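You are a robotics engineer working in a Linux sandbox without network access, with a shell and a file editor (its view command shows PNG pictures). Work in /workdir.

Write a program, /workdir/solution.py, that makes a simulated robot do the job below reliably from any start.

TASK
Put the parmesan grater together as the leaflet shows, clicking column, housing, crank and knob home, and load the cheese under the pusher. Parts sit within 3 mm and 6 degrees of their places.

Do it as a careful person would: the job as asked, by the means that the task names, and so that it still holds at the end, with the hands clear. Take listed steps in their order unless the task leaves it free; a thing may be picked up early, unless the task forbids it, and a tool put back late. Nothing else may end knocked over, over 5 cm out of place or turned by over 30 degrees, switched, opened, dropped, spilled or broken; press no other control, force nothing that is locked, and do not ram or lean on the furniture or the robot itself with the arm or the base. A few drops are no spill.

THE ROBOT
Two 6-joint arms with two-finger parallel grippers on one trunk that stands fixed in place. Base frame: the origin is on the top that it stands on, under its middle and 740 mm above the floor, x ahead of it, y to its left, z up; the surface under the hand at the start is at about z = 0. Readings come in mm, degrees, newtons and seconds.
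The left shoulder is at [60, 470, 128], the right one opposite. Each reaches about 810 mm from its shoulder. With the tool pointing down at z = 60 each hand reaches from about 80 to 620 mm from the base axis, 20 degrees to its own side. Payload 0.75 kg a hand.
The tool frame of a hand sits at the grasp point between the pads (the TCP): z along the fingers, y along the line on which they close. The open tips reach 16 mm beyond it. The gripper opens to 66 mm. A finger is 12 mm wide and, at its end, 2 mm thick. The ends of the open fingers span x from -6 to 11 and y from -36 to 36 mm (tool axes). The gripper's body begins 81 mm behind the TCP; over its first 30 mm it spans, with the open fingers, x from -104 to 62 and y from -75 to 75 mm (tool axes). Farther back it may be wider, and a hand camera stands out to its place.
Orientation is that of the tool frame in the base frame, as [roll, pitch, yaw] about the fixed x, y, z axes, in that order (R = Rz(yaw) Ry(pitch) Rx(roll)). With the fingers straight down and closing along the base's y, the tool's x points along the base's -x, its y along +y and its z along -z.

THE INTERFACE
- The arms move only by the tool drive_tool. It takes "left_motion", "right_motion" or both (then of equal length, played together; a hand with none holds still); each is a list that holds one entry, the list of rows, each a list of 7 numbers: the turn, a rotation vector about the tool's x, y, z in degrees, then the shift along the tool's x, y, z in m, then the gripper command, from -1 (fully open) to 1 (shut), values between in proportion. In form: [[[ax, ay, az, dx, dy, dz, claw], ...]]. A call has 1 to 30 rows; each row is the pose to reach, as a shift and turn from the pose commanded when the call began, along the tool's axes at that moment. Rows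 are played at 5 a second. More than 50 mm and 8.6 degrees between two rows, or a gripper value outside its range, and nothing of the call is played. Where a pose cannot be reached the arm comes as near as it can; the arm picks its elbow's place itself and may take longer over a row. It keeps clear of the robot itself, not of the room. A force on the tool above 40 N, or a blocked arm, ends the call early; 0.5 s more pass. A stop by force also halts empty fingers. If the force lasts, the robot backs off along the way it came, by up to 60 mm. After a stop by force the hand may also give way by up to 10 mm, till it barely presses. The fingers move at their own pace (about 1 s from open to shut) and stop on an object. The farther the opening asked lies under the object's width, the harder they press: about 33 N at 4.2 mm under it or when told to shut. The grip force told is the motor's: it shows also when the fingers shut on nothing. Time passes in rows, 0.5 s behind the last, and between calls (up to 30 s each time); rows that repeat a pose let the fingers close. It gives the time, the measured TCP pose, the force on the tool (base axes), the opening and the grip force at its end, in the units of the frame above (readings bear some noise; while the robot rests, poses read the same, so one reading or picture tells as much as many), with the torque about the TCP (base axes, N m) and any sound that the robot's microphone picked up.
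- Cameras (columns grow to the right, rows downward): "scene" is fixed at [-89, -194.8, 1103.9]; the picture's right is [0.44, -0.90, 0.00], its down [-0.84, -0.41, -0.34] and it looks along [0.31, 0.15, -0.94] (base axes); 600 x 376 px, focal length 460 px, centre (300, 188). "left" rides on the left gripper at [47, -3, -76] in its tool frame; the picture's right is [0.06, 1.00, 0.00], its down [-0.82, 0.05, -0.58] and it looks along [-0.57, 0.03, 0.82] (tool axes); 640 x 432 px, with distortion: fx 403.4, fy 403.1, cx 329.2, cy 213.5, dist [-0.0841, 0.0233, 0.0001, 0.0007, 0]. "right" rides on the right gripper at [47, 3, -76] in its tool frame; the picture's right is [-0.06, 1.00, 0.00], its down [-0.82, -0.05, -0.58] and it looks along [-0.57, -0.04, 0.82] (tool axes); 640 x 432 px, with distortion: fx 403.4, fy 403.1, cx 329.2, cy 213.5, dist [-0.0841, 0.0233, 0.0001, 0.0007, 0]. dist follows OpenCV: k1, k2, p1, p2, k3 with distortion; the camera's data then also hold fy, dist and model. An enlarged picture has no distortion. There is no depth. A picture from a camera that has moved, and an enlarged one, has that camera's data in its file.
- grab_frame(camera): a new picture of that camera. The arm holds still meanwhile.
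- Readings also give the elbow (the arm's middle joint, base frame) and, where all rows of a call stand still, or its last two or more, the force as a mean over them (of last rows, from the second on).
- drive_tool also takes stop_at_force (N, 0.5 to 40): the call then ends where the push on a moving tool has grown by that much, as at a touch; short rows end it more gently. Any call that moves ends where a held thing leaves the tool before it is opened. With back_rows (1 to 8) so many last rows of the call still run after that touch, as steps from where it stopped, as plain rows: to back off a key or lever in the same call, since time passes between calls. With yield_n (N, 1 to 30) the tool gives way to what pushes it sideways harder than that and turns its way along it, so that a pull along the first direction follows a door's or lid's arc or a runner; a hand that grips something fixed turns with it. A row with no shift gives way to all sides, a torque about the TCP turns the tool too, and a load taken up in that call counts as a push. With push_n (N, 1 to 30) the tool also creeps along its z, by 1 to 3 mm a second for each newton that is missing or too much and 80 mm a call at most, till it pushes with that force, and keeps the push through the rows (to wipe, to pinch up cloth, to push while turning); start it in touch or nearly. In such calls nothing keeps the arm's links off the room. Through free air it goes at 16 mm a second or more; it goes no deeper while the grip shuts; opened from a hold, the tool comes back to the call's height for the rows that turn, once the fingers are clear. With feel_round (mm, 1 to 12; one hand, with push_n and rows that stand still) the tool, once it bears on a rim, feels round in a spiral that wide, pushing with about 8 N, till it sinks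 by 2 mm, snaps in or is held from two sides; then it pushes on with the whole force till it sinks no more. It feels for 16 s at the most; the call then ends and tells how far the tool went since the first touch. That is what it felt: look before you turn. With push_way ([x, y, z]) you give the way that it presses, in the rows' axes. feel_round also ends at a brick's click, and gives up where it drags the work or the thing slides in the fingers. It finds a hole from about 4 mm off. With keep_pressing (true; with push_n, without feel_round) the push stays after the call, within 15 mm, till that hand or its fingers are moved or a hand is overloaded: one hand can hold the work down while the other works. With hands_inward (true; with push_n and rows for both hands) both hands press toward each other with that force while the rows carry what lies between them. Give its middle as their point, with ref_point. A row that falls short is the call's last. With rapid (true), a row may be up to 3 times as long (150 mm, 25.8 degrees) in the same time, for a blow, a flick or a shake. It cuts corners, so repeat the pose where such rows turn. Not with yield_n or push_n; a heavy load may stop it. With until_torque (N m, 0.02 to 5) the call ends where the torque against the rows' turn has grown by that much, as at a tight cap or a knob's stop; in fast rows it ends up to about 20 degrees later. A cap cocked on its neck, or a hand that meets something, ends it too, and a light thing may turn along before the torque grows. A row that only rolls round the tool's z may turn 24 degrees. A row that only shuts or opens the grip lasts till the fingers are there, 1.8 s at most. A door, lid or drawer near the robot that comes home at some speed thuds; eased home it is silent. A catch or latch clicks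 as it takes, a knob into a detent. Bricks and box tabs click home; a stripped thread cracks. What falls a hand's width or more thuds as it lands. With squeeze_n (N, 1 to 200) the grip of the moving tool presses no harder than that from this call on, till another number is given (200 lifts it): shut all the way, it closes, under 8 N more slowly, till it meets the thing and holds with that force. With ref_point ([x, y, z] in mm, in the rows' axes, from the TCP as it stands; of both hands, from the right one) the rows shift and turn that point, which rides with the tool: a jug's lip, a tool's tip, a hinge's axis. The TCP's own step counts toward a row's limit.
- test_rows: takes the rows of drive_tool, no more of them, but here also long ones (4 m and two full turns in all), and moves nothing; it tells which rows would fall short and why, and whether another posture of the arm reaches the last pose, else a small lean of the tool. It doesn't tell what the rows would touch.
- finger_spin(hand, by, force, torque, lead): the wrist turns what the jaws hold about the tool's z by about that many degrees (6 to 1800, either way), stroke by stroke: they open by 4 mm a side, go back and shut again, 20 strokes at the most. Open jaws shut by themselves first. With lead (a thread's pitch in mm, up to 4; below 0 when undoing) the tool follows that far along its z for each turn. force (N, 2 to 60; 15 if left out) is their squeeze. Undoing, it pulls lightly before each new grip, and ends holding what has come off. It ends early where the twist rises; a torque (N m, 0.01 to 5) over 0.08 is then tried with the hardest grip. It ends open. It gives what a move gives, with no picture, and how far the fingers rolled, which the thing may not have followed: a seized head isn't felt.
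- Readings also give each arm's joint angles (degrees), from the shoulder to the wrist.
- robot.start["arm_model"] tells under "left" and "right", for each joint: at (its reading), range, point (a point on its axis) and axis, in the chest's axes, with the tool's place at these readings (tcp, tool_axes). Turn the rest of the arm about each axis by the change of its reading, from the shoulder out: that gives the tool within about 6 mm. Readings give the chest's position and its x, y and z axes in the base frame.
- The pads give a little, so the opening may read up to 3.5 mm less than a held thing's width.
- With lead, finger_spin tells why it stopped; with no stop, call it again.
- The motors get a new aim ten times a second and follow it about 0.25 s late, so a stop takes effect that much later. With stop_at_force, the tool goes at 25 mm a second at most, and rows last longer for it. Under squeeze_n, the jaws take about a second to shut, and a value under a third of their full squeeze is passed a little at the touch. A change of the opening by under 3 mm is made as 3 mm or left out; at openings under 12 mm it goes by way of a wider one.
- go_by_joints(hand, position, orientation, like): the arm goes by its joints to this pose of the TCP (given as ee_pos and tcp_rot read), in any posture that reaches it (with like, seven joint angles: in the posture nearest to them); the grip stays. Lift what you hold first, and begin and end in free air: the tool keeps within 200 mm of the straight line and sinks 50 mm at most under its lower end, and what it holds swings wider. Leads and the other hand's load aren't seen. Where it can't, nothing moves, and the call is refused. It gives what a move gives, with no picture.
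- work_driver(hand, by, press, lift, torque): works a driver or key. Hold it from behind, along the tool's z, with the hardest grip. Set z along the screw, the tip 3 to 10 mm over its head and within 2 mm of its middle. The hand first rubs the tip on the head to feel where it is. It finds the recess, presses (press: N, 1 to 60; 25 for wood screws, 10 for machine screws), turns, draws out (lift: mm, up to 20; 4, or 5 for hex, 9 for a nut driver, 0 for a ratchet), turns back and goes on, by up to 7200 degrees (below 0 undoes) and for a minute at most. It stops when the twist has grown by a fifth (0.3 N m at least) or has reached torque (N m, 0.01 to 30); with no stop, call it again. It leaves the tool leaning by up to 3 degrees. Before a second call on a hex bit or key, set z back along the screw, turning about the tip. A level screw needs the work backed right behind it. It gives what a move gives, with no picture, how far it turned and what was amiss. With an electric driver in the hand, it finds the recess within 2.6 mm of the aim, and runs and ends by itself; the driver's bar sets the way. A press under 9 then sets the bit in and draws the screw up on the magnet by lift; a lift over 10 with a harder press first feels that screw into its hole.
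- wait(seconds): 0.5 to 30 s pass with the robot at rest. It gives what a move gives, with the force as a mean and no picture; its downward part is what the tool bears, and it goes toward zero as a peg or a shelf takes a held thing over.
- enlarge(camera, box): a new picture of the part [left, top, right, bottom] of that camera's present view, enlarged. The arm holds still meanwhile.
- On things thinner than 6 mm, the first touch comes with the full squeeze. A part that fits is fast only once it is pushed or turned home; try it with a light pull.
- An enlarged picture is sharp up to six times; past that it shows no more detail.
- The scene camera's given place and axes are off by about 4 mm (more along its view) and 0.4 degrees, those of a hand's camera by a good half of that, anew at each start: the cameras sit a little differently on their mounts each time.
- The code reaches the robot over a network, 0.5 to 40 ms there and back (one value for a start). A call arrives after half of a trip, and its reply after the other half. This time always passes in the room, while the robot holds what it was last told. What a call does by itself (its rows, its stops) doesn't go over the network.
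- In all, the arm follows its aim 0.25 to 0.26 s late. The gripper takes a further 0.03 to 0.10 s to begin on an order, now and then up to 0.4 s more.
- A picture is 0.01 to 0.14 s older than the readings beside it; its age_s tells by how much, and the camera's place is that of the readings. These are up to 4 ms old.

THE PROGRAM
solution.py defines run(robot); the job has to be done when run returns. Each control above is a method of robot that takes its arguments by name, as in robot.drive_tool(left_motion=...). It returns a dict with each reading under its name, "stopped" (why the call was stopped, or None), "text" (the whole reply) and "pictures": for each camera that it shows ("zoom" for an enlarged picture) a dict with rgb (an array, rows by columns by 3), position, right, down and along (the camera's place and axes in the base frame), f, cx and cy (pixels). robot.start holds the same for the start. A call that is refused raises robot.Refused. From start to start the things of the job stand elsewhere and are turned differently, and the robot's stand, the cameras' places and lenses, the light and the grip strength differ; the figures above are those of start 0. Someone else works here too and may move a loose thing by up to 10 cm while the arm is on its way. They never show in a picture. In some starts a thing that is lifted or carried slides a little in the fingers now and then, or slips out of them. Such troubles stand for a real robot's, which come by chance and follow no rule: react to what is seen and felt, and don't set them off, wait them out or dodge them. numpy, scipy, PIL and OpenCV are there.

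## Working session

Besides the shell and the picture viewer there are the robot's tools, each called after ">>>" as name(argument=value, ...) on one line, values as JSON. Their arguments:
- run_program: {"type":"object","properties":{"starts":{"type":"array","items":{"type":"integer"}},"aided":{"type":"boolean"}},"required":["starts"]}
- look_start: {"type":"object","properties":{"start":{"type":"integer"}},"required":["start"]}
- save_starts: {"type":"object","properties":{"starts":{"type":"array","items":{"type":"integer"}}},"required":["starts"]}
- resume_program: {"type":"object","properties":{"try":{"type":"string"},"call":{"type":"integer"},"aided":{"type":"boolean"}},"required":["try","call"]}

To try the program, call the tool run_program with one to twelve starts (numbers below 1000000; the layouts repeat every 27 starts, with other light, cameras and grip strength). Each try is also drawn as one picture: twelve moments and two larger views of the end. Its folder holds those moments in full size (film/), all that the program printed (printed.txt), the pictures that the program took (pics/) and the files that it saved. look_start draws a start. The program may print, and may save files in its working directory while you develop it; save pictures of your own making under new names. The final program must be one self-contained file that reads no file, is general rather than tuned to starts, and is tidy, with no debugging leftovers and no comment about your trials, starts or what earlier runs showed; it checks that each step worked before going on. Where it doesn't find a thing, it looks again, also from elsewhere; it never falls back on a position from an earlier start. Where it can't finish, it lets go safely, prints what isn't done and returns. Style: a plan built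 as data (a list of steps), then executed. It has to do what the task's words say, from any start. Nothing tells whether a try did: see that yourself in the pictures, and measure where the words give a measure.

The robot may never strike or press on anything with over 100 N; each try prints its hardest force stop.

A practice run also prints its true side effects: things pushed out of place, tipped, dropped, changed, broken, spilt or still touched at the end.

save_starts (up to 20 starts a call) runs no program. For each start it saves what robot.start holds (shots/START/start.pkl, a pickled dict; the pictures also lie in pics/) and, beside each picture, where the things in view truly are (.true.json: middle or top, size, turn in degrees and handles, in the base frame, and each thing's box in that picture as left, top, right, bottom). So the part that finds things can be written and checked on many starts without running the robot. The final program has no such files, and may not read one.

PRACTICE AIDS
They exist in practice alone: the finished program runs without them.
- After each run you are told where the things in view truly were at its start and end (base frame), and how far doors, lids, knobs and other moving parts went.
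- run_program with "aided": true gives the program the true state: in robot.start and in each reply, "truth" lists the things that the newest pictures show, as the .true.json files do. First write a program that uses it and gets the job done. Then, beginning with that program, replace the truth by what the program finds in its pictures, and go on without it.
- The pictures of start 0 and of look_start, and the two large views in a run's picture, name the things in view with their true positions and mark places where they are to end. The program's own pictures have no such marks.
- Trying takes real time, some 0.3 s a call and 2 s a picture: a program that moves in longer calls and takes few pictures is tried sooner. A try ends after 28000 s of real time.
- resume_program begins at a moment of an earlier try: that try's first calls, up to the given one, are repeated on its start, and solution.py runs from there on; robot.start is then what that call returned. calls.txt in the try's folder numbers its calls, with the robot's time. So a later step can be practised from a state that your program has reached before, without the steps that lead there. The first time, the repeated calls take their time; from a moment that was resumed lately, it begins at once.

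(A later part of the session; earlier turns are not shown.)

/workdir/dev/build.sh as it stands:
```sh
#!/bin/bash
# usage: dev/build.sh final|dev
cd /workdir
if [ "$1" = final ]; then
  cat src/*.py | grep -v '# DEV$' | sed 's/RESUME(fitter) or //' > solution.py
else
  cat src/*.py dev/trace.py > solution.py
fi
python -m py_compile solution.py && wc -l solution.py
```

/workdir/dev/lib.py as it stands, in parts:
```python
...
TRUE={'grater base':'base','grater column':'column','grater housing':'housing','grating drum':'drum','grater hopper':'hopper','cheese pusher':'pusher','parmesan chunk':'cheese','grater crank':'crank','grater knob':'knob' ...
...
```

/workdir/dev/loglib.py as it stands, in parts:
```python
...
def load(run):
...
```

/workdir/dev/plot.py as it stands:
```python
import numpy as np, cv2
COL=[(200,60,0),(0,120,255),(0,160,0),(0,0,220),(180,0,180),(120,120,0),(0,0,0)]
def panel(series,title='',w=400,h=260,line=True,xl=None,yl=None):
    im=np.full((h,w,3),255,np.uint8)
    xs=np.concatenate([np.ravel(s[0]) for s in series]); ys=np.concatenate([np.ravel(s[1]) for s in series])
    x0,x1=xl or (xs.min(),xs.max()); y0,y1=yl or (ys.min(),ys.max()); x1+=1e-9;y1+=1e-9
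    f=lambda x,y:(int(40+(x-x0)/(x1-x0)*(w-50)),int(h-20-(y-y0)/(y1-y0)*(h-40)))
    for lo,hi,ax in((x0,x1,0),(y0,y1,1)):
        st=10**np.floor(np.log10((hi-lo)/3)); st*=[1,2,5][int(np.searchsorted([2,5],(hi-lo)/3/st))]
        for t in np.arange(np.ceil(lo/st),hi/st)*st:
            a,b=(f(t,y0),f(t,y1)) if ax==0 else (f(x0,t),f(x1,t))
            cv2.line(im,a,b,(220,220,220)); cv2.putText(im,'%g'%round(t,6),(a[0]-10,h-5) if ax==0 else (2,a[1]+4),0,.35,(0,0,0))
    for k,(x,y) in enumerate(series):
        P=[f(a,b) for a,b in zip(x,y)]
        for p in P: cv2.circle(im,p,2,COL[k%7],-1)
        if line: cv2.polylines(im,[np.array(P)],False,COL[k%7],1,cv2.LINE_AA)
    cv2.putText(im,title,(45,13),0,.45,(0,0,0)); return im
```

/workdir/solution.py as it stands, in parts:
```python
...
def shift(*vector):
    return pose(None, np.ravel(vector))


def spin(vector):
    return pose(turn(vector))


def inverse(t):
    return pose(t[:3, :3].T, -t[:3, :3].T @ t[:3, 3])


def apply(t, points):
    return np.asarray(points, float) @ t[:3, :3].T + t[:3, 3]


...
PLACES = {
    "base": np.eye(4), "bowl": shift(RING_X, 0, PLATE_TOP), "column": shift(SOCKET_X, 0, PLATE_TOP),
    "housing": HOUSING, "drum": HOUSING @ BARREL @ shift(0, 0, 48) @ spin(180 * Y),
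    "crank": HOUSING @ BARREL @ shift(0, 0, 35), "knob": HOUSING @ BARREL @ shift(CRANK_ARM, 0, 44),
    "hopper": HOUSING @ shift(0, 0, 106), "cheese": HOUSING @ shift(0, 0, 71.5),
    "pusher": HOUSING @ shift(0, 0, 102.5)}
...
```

View /workdir/pics/m.png

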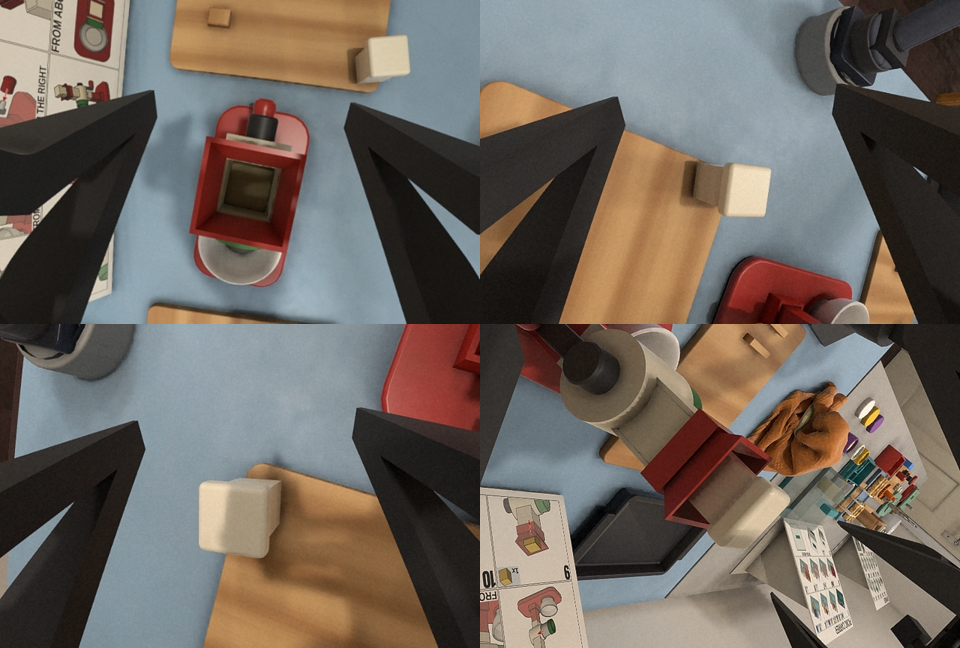

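```bash
cd /workdir && dev/build.sh dev && cd dev && cat lib.py && cat > pm.py <<'EOF'
from lib import *
for r in sorted(sum((glob.glob('/workdir/runs/'+g) for g in sys.argv[1:]),[])):
    if not os.path.exists(r+'/cell.pkl'): continue
    L=pickle.load(open(r+'/log.pkl','rb')); T={}
    for e in L:
        for t in e['r'].get('truth',[]): T[TRUE.get(t['name'])]=t
    c=pickle.load(open(r+'/cell.pkl','rb')); m,h,_=c['belief']
    if h.get('pusher')!='base' or 'pusher' not in T: continue
    rel=inverse(m['housing']@inverse(PLACES['housing'])@PLACES['pusher'])@m['pusher']
    b=T['housing']; base=shift(b['centre'][0],b['centre'][1],0)@spin(b['yaw']*Z)
    d={n:apply(inverse(base),np.array(T[n]['centre'])) for n in('pusher','cheese')}
    print(r[-11:],'mine origin',rel[:3,3].round(1),'mid',(apply(rel,33*Z)-33*Z).round(1),'lean',np.degrees(rel[:2,2]).round(1),'| true',d['pusher'].round(1),T['pusher']['tilt'],'cheese',d['cheese'].round(1),T['cheese']['tilt'])
print(T['pusher'],T['cheese'],T['hopper'],T['housing'])
EOF
python pm.py '019_*' '020_*' '021_*'; cp /tmp/final_022.py ../solution.py
```

```text
2525 solution.py
import os; os.environ['OMP_NUM_THREADS']=os.environ['OPENBLAS_NUM_THREADS']='1'
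import sys,glob,time,pickle,json
sys.path.insert(0,'/workdir/dev')
for f in sorted(glob.glob('/workdir/src/*.py')): exec(compile(open(f).read(),f,'exec'))
cv2.setNumThreads(1)
from loglib import load,rgb
from mont import mont
from plot import panel
np.set_printoptions(precision=2,suppress=True,linewidth=170,legacy='1.25')
TRUE={'grater base':'base','grater column':'column','grater housing':'housing','grating drum':'drum','grater hopper':'hopper','cheese pusher':'pusher','parmesan chunk':'cheese','grater crank':'crank','grater knob':'knob','cheese bowl':'bowl','wide parts board':'wide board','small parts board':'small board','leaflet':'leaflet'}
def draw(B,v,scale=1,names=None,text=''):
    im=cv2.resize(np.clip(v.image[:,:,::-1],0,255).astype(np.uint8),None,fx=scale,fy=scale,interpolation=cv2.INTER_CUBIC)
    for n in (B.holder if names is None else names):
        s=B.sight(v,n,400)
        for x,y in (v.pixels(apply(s.relative,s.points))+0.5)*scale-0.5: cv2.circle(im,(int(x*16),int(y*16)),10,(0,255,0),-1,cv2.LINE_AA,4)
    cv2.putText(im,text,(3,16),0,0.55,(0,255,255),1)
    return im
def survey(run):
    run=glob.glob(f'/workdir/runs/{run}')[0]
    st=pickle.load(open(run+'/start.pkl','rb')) if os.path.exists(run+'/start.pkl') else pickle.load(open('/workdir/shots/%s/start.pkl'%run.split('start')[-1],'rb'))
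    L=load(run)
    M={h:inverse(tool_pose(h,np.delete(st['arm_model'][h]['at'],2)))@camera_pose(st['pictures'][h]) for h in SIDE}
    G={h:white_balance(st['pictures'][h]) for h in SIDE}
    B=Belief(M); B.add('none',np.zeros(6),JOINT_PLAY); V=[]; truth={}
    for l in L:
        for t in l['r'].get('truth',[]):
            if t['name'] in TRUE: truth[TRUE[t['name']]]=t
        if 'pic' in l and l['kw']['camera']!='scene':
            h=l['kw']['camera']; q=min(postures(h,camera_pose(l['pic'])@inverse(M[h]),-5),key=lambda q:abs(q-l['q'][h]).sum())
            if l['name']=='grab_frame': key=('play',l['n'])
            v=View(rgb(l['pic']),h,{h:Stance(q,66,key),OTHER[h]:Stance(l['q'][OTHER[h]],66,'none')},G[h],M[h]); v.l=l; V.append(v)
    return B,V,truth
def mkbelief(s):
    B=Belief({}); B.mean,B.holder,B.covariance=dict(s[0]),dict(s[1]),s[2].copy(); return B
class Run:
    def __init__(s,run):
        s.dir=run if os.path.isdir(run) else sorted(glob.glob(f'/workdir/runs/{run}'))[-1]
        s.log=pickle.load(open(s.dir+'/log.pkl','rb')); s.cell=pickle.load(open(s.dir+'/cell.pkl','rb'))
        s.P=[l for l in s.log if l['pics']]
        F=sorted(glob.glob(s.dir+'/pics/*.png'),key=lambda f:int(os.path.basename(f).split('_')[0])); s.F=F[len(F)-len(s.P):]
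        s.truth={}
        for l in s.log:
            for t in l['r'].get('truth',[]): s.truth.setdefault(TRUE.get(t['name']),t)
    def view(s,i):
        l=s.P[i]; (c,p),=l['pics'].items(); assert s.F[i].endswith(c+'.png'); h=l['kw']['camera']
        return View(dict(p,rgb=cv2.imread(s.F[i])[:,:,::-1]),h,{k:Stance(*x) for k,x in l['stances'].items()},s.cell['gains'][h],s.cell['mounts'][h])
    def belief(s,i,when='after'): return mkbelief(s.P[i][when])
    def draw(s,i,scale=1,names=None,when='after'): return draw(s.belief(i,when),s.view(i),scale,names,'%s p%d'%(s.dir.split('/')[-1],i))
019_start31 mine origin [-0.8 -0.1  0.7] mid [0.1 1.9 0.6] lean [1.6 3.4] | true [  0.9   2.  220. ] 3 cheese [ -2.    0.9 171. ] 90
019_start36 mine origin [-1.9 -0.9  0.2] mid [-1.   0.6  0.1] lean [1.6 2.6] | true [ -1.3   0.6 220. ] 2 cheese [  1.6   1.6 171. ] 2
019_start38 mine origin [-0.5  0.1  0.2] mid [0.2 1.8 0.2] lean [1.3 2.9] | true [  1.1   2.  220. ] 3 cheese [ -1.   0. 171.] 3
019_start43 mine origin [-0.7 -0.3  0.3] mid [ 0.3 -0.7  0.3] lean [ 1.7 -0.7] | true [ -0.9  -1.1 220. ] 1 cheese [ -1.9  -1.2 171. ] 1
019_start47 mine origin [-0.8 -0.3  0.2] mid [-0.   0.2  0.2] lean [1.4 0.9] | true [  0.9  -1.1 220. ] 1 cheese [  0.2   2.  171. ] 1
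019_start51 mine origin [-1.4 -0.7  0.3] mid [-0.5 -0.7  0.3] lean [1.6 0. ] | true [ -0.1  -2.  220. ] 1 cheese [ -1.    0.1 171. ] 1
019_start54 mine origin [-1.8  0.1  0.4] mid [-1.1 -1.1  0.3] lean [ 1.3 -2.1] | true [ -1.1  -1.9 220. ] 2 cheese [  1.9  -1.1 171. ] 2
019_start56 mine origin [-2.8 -0.7  0.1] mid [-1.8  0.8  0. ] lean [1.8 2.6] | true [ -1.   0. 220.] 2 cheese [  0.   1. 171.] 2
020_start57 mine origin [0.5 1.1 0.2] mid [-0.3  1.5  0.2] lean [-1.3  0.8] | true [ -0.1   1.  219. ] 1 cheese [  0.9   1.1 171. ] 90
020_start59 mine origin [ 0.3 -1.1  0. ] mid [ 0.4 -1.1  0. ] lean [ 0.1 -0. ] | true [  1.7  -1.5 219. ] 0 cheese [  0.7  -1.2 171. ] 90
020_start61 mine origin [-0.7 -0.7  0.3] mid [ 0.2 -0.4  0.3] lean [1.5 0.4] | true [ -0.1  -1.  219. ] 0 cheese [ -1.9   1.1 171. ] 0
020_start62 mine origin [-0.3  0.2  0.1] mid [0.4 1.  0.1] lean [1.1 1.3] | true [  1.    0.2 220. ] 0 cheese [ -2.8  -1.5 171. ] 0
020_start66 mine origin [-1.2 -0.8  0.3] mid [-0.3 -0.7  0.3] lean [1.5 0.2] | true [  1.1  -0.9 219. ] 0 cheese [  0.   0. 171.] 0
020_start67 mine origin [-2.1 -0.3  0.3] mid [-1.1 -1.5  0.3] lean [ 1.7 -2. ] | true [ -0.6  -2.2 220. ] 2 cheese [  0.2  -1.  171. ] 2
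020_start69 mine origin [1.3 0.3 0.1] mid [ 0.5 -0.5  0.1] lean [-1.5 -1.4] | true [ -0.2  -1.  219. ] 2 cheese [ -2.    0.4 171. ] 2
020_start72 mine origin [-3.  -0.7  0.6] mid [-1.8  1.3  0.5] lean [2.1 3.6] | true [ -1.3   1.8 220. ] 3 cheese [ -1.2   0.8 171. ] 90
021_start55 mine origin [-1.2  0.4  0.3] mid [-0.7  2.   0.3] lean [1.  2.8] | true [ -1.1   1.9 220. ] 3 cheese [ -0.1   1.  171. ] 3
021_start58 mine origin [-0.9  0.3  0.2] mid [0.1 1.3 0.2] lean [1.8 1.7] | true [  1.   0. 219.] 1 cheese [  1.   1. 171.] 91
021_start59 mine origin [ 0.4 -0.8 -0.1] mid [ 0.7 -0.9 -0.1] lean [ 0.5 -0.2] | true [  0.7  -1.2 220. ] 0 cheese [ -1.    0.2 171. ] 90
021_start60 mine origin [-2.2  0.2  0.3] mid [-1.5  2.1  0.2] lean [1.2 3.3] | true [ -0.9   2.  220. ] 3 cheese [  1.  -0. 171.] 90
021_start63 mine origin [-0.6  0.6  0.1] mid [0.4 1.3 0.1] lean [1.7 1.1] | true [  0.6   1.3 219. ] 1 cheese [  1.9   0.7 171. ] 90
021_start64 mine origin [-0.1 -1.  -0.4] mid [ 0.1 -2.  -0.4] lean [ 0.3 -1.7] | true [  1.3  -0.6 220. ] 2 cheese [ -1.9  -0.6 171. ] 2
021_start68 mine origin [1.6 0.3 0.1] mid [1.  1.8 0. ] lean [-1.   2.6] | true [  0.7   1.2 220. ] 3 cheese [ -1.2   0.7 171. ] 3
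021_start70 mine origin [-1.3 -0.7  0.2] mid [-1.   0.   0.2] lean [0.5 1.2] | true [ -1.   -0.1 220. ] 2 cheese [ -1.2   1.9 171. ] 2
021_start77 mine origin [-1.   0.   0.4] mid [0.  1.4 0.4] lean [1.8 2.4] | true [ -0.1   2.  220. ] 2 cheese [  2.   -0.9 171. ] 90
{'name': 'cheese pusher', 'centre': [279.0, 39.0, 220.0], 'size': [42.0, 42.0, 66.0], 'yaw': -3.0, 'tilt': 2, 'foot_top_z': [186.0, 253.0]} {'name': 'parmesan chunk', 'centre': [276.0, 37.0, 171.0], 'size': [31.0, 31.0, 31.0], 'yaw': 178.0, 'tilt': 90, 'foot_top_z': [155.0, 187.0]} {'name': 'grater hopper', 'centre': [277.0, 40.0, 206.0], 'size': [60.0, 60.0, 32.0], 'yaw': 177.0, 'tilt': 0, 'foot_top_z': [190.0, 222.0]} {'name': 'grater housing', 'centre': [277.0, 39.0, 143.0], 'size': [68.0, 56.0, 118.0], 'yaw': -93.0, 'tilt': 0, 'foot_top_z': [84.0, 202.0]}
```

```bash
cd /workdir && for f in src/*.py; do awk -v f=$(basename $f | cut -c1) 'length>100 && !/# DEV$/{print f":"NR":"$0; getline; if ($0 !~ /^ *$/ && prev) {} ; print f":"NR"+"$0}' $f; done
```

```text
b:45:    arc = [(edge * (1 - math.sin(a)), edge * (1 - math.cos(a))) for a in np.radians([0, 30, 60, 90])]
b:46+    profile = [(inset, low + rise) for inset, rise in arc]
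b:153:                           (points, across, np.vstack([self.face_points(eye), points[:1]]), beside)])
b:154+        return np.array(result, np.float32)
c:37:    "pusher": Shape(loft(squares((16.5, 0), (16.5, 53))), slab(21, 21, 4.5, 52.3, 66, 3.8, steps=4)),
c:38+    "wide board": Shape(slab(110, 135, 14, 0, 12, 1.5), block(-50, -32, 63, 89, 12, 24), spacing=3.0),
c:86:    "cheese": [((0, 0, 28.5), Y, 31), ((0, 0, 33), Y, 31), ((9, 0, 31), Y, 31), ((-9, 0, 31), Y, 31)],
c:87+    "pusher": [((0, 0, 58), Y, 42), ((0, 0, 20), Y, 33)],
c:91:         "crank": [Z, Y, -Y, unit([0, 1, -0.5]), unit([0, -1, -0.5]), unit([0, 1, 1]), unit([0, -1, 1])],
c:92+         "knob": [Z, X], "hopper": [Z, unit([1, 0, 0.17])], "cheese": [Z], "pusher": [Z, X]}
d:37:            lens, ideal = (np.array([[self.f, 0, self.centre[0]], [0, fy, self.centre[1]], [0, 0, 1]])
d:38+                           for fy in (picture["fy"], self.f))
d:98:        table = ramp(blue - red, 0.04, 0.1) * ramp(blue, -0.06, -0.02) * ramp(light, 45, 60) * (1 - glare)
d:99+        if table.mean() > 0.02:
d:105:            "wood": lambda: ramp(red, 0.17, 0.24) * ramp(red + blue, 0.15, 0.05) * ramp(light, 95, 125),
d:106+            "yellow": lambda: (ramp(red + 0.6 * blue, -0.06, -0.11) * ramp(red, -0.1, 0)
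d:112:            "pale": lambda: ramp(red, 0.27, 0.2) * ramp(red + glare, -0.06, -0.02) * ramp(light, 40, 60),
d:113+            "black": lambda: ramp(light, 85, 65) * ramp(red, 0.45, 0.3),
d:118:        """Pixel indices of points (poses x 3 x points) of a thing at poses in the camera's frame."""
d:119+        return self.cells(*np.moveaxis(poses[:, :3, :3] @ points + poses[:, :3, 3:], 1, 0))
e:97:            return self.stand(name) @ tool_pose(name, q + self.mean[name, "offsets"] + self.mean[play])
e:98+        holder = self.holder[name]
e:212:        """The share of a thing's edges in sight that the picture bears out, and how many those are."""
e:213+        sight = self.sight(view, name)
f:44:        votes += free * ramp(paint.ravel()[cells], 20.0, 60.0) * ramp(around.ravel()[cells], 120.0, 60.0)
f:45+        voters += free
f:72:            toward = np.einsum("nj,njk->nk", np.float32(camera[:3, 3]) - middles[i], poses[i, :3, :3])
f:73+            nearest = (toward @ Shape.DIRECTIONS.T).argmax(1)
f:79:            match = view.edge_match(relative, on, across, tolerance * view.f / np.median(seen[i, 2]))
f:80+            total[i] += ((match * free[on]).sum(1) - 0.012 * ((100 - paint[inner]) * free[inner]).sum(1)
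f:123:            tries = np.repeat(poses, steps.shape[1], 0) @ small_moves(steps.reshape(-1, 6), shape.middle)
f:124+            scores = likeness(eyes, name, tries, tolerance).reshape(len(poses), -1)
f:149:    points = apply(where, [(run, -95.3 + 0.574 * up, 0.82 * up) for up in (10, 20, 30) for run in runs])
f:150+    for view in views:
f:153:        free = view.free.ravel()[cells] & ~belief.hidden(camera[:3, 3], points, view.stances, "leaflet")
f:154+        scores += free * (0.5 * view.colour("pale").ravel()[cells] - 20
f:176:            trial = followed(belief, views, name, levelled(where), spread([20, 20, 0.1], [0.03, 0.03, 5]))
f:177+            if name == "leaflet":
f:233:    inside = points[(points[:, 2] > 18) & (np.abs(points[:, :2]).max(1) < 9.5 + 0.56 * points[:, 2])]
f:234+    yellow = yellow_at(belief, view, apply(belief.where("hopper"), inside))
f:239:    """The belief with the cheese caught on that side of the chute's top which the views bear out."""
f:240+    caught = shift(3, 0, 20.5) @ spin(24 * Y) @ shift(-SHAPES["cheese"].middle)
f:241:    trials = [followed(belief, views, "cheese", belief.where("hopper") @ twin @ caught, spread(1, 2))
f:242+              for twin in TWINS["hopper"]]
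g:89:                  (np.linspace(shoulder(other), elbow, 10), 55), (np.linspace(elbow, wrist, 10), 50),
g:90+                  (apply(belief.where(other, stances), gripper), 8)]
g:144:        heel = shoulder(self.hand) + about_z(-SIDE[self.hand] * q[0]) @ about_y(q[1]) @ (UPPER_ARM * Z)
g:145+        least = min(FAR, (corners[:, 2] + 1 - self.floor(corners)).min(), wrist[2] - 55,
g:146:                    self.wall - corners[:, 0].max(), min(corners[:, 1].min(), heel[1] - 35) - SIDE_WALL,
g:147+                    distances(np.linspace(shoulder(self.hand), elbow, 8)).min() - 45)
g:209:        if cost >= limit or (crowding(self.hand, qs[0]) < CROWDED and not self.permits(self.hand, qs)):
g:210+            return math.inf
h:54:        wanted, got = pose(turned.as_matrix(), self.reading[hand + "_ee_pos"]), tool_pose(hand, coarse)
h:55+        miss = np.r_[wanted[:3, 3] - got[:3, 3], turn_vector(wanted[:3, :3] @ got[:3, :3].T)]
h:90:                  for name in self.belief.holder if name != absent and not (lifted and name == part)}
h:91+        permits = (lambda hand, qs: False) if lifted else self.permits
h:92:        return {hand: Room(self.belief, parked, hand, self.clutter, berths, permits) for hand in SIDE}
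h:93+
h:110:            last = min(short, short - 360 * unit(short), key=lambda way, last=last: norm(way - last))
h:111+            rows.append(np.r_[last, step[:3, 3] / 1000, 1 - 2 * opening / OPEN].tolist())
h:177:            steps, rows = ([gap(a, b) for a, b in itertools.pairwise(tool_pose(hand, q) for q in line)]
h:178+                           for line in (qs, [self.aim[hand], *commands]))
h:219:        """The shift of a frame riding on the tool, and the turn, that lack to a goal of the tool."""
h:220+        rest = inverse(self.where(hand) @ tip) @ goal @ tip
h:224:        """The joints' step to a goal. The wrist makes up for steps too small for the stiffer joints."""
h:225+        q = self.stances[hand].q
h:227:        moves = adjoint(inverse(tool @ tip) @ shift(tool[:3, 3])) @ jacobian(hand, q) / slack[:, None]
h:228+        for smallest in (least, 0.06):
h:237:        """Commands for a short step of the joints; those that are not to turn keep their command."""
h:238+        q, before = self.stances[hand].q, self.push[hand]
h:239:        aim = np.where(np.abs(step) > 0.02, self.command(hand, q + step, step), self.aim[hand] - before)
h:240+        self.push[hand] = push + np.zeros(6)
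h:278:                    brace, self.stances[brace].q, (force + backing) * axis, self.where(brace)[:3, 3]))
h:279+            self.drive({side: qs + qs[-1:] * (2 if force or brace else 0) for side, qs in rows.items()})
h:301:            rows[hand] = np.linspace(self.aim[hand], self.command(hand, self.stances[hand].q, 0), 5)[1:]
h:302+        self.drive(rows)
i:75:            camera = frame(-toward, RANDOM.normal(size=3), target + RANDOM.uniform(*distances) * toward)
i:76+            camera = camera @ spin(5 * X)
i:119:            view = self.look(hand, [self.middle("base")], (270, 350), (45, 85), lambda camera, q: min(
i:120+                [norm((q - earlier) / [60, 40, 50, 90, 70, 400]) for earlier in seen] + [1.0]))
i:141:        """Marks what is neither bare table nor a known thing, as high as the views allow it to be."""
i:142+        grid = np.array(list(itertools.product(range(150, 700, 12), range(-640, 641, 12), (8, 30, 55))))
i:147:            free[free] = ~self.belief.hidden(self.belief.camera(view)[:3, 3], grid[free], view.stances)
i:148+            seen += free
i:171:                self.find(name, [view for view in self.views if view.hand == hand or name in LANDMARKS],
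i:172+                          np.clip(PATCHES[hand] + [[-40], [40]], *TABLE))
i:245:            view = self.look(hand, [barrel[:3, 3]], (190, 300), (25, 90), lambda camera, q, barrel=barrel:
i:246+                             3 * abs(unit(apply(inverse(barrel), camera[:3, 3]))[2]))
j:30:            self.settle(hand, self.where(name) @ grasp @ shift(0, 0, -back), ON_PADS, spread(slack, 2))
j:31+        self.set_jaws(hand, 0.0, squeeze)
j:61:            return 10 * way[2] + sum(min(room.clearance(q, self.stances[hand].opening), 6) for q in qs)
j:62+
j:63:        ways = [Z] + [about_z(yaw) @ about_y(lean) @ Z for lean in (30, 60) for yaw in range(0, 360, 45)]
j:64+        self.slide(hand, shift(FAR * max(ways, key=worth)) @ tool)
j:114:                spots.append((norm(spot - self.middle(name)) - 3 * min(space, 70), [*spot[:2], levels[0]]))
j:115+        return [spot for _, spot in sorted(spots)]
j:118:        """The best way found to take a part and put it down; onward rates the pose it is left in."""
j:119+        where, shape, attitudes = self.where(name), SHAPES[name], []
j:143:                best = cheapest([best, Regrip(cost + onward(there, best.cost - cost), hold, there @ tool)])
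j:144+                rated += 1
j:163:# it goes in (mm); lead: from how far before that it is lined up; push: the most force (N) that takes
j:164+# it home; braced: the other hand holds the drum against the push; drop: how high over its place it
j:202:        return room.best_hold(step.part, seat, grasp, way_out=(step.depth + step.lead) * seat[:3, 2])
j:203+
j:223:        """The best hold for a step; and, if that is better, a regrip or a part to set aside first."""
j:224+        name, where, best_hold = step.part, self.where(step.part), self.planner(step)
j:288:            view = self.snap(watcher, apply(self.place(step), (step.depth + step.drop + 20) * Z), 80)
j:289+            seen += self.track_grater(view)
j:298:            option = room.best_hold("drum", self.where("drum"), grasp, hold.cost - grasp.cost, way_out=0 * Z)
j:299+            hold = cheapest([hold, option._replace(cost=option.cost + grasp.cost)])
j:476:                self.belief.put(name, self.place(step) if over else fallen @ self.where(name), spread(3, 3))
j:477+            elif name and not (own and self.started(step)):
```

```bash
cd /workdir && cat dev/ed.py
```

```text
def ed(f,*pairs):
    import glob
    f=glob.glob(f'/workdir/src/{f}_*.py')[0] if len(f)==1 else f
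    s=open(f).read()
    for a,b in zip(pairs[::2],pairs[1::2]):
        if isinstance(a,tuple):
            assert s.count(a[0])==1,(f,a[0],s.count(a[0])); i=s.index(a[0]); j=s.index(a[1],i+len(a[0])) if a[1] else len(s); s=s[:i]+b+s[j:]
        else:
            assert s.count(a)==1,(f,a,s.count(a)); s=s.replace(a,b)
    open(f,'w').write(s)
```

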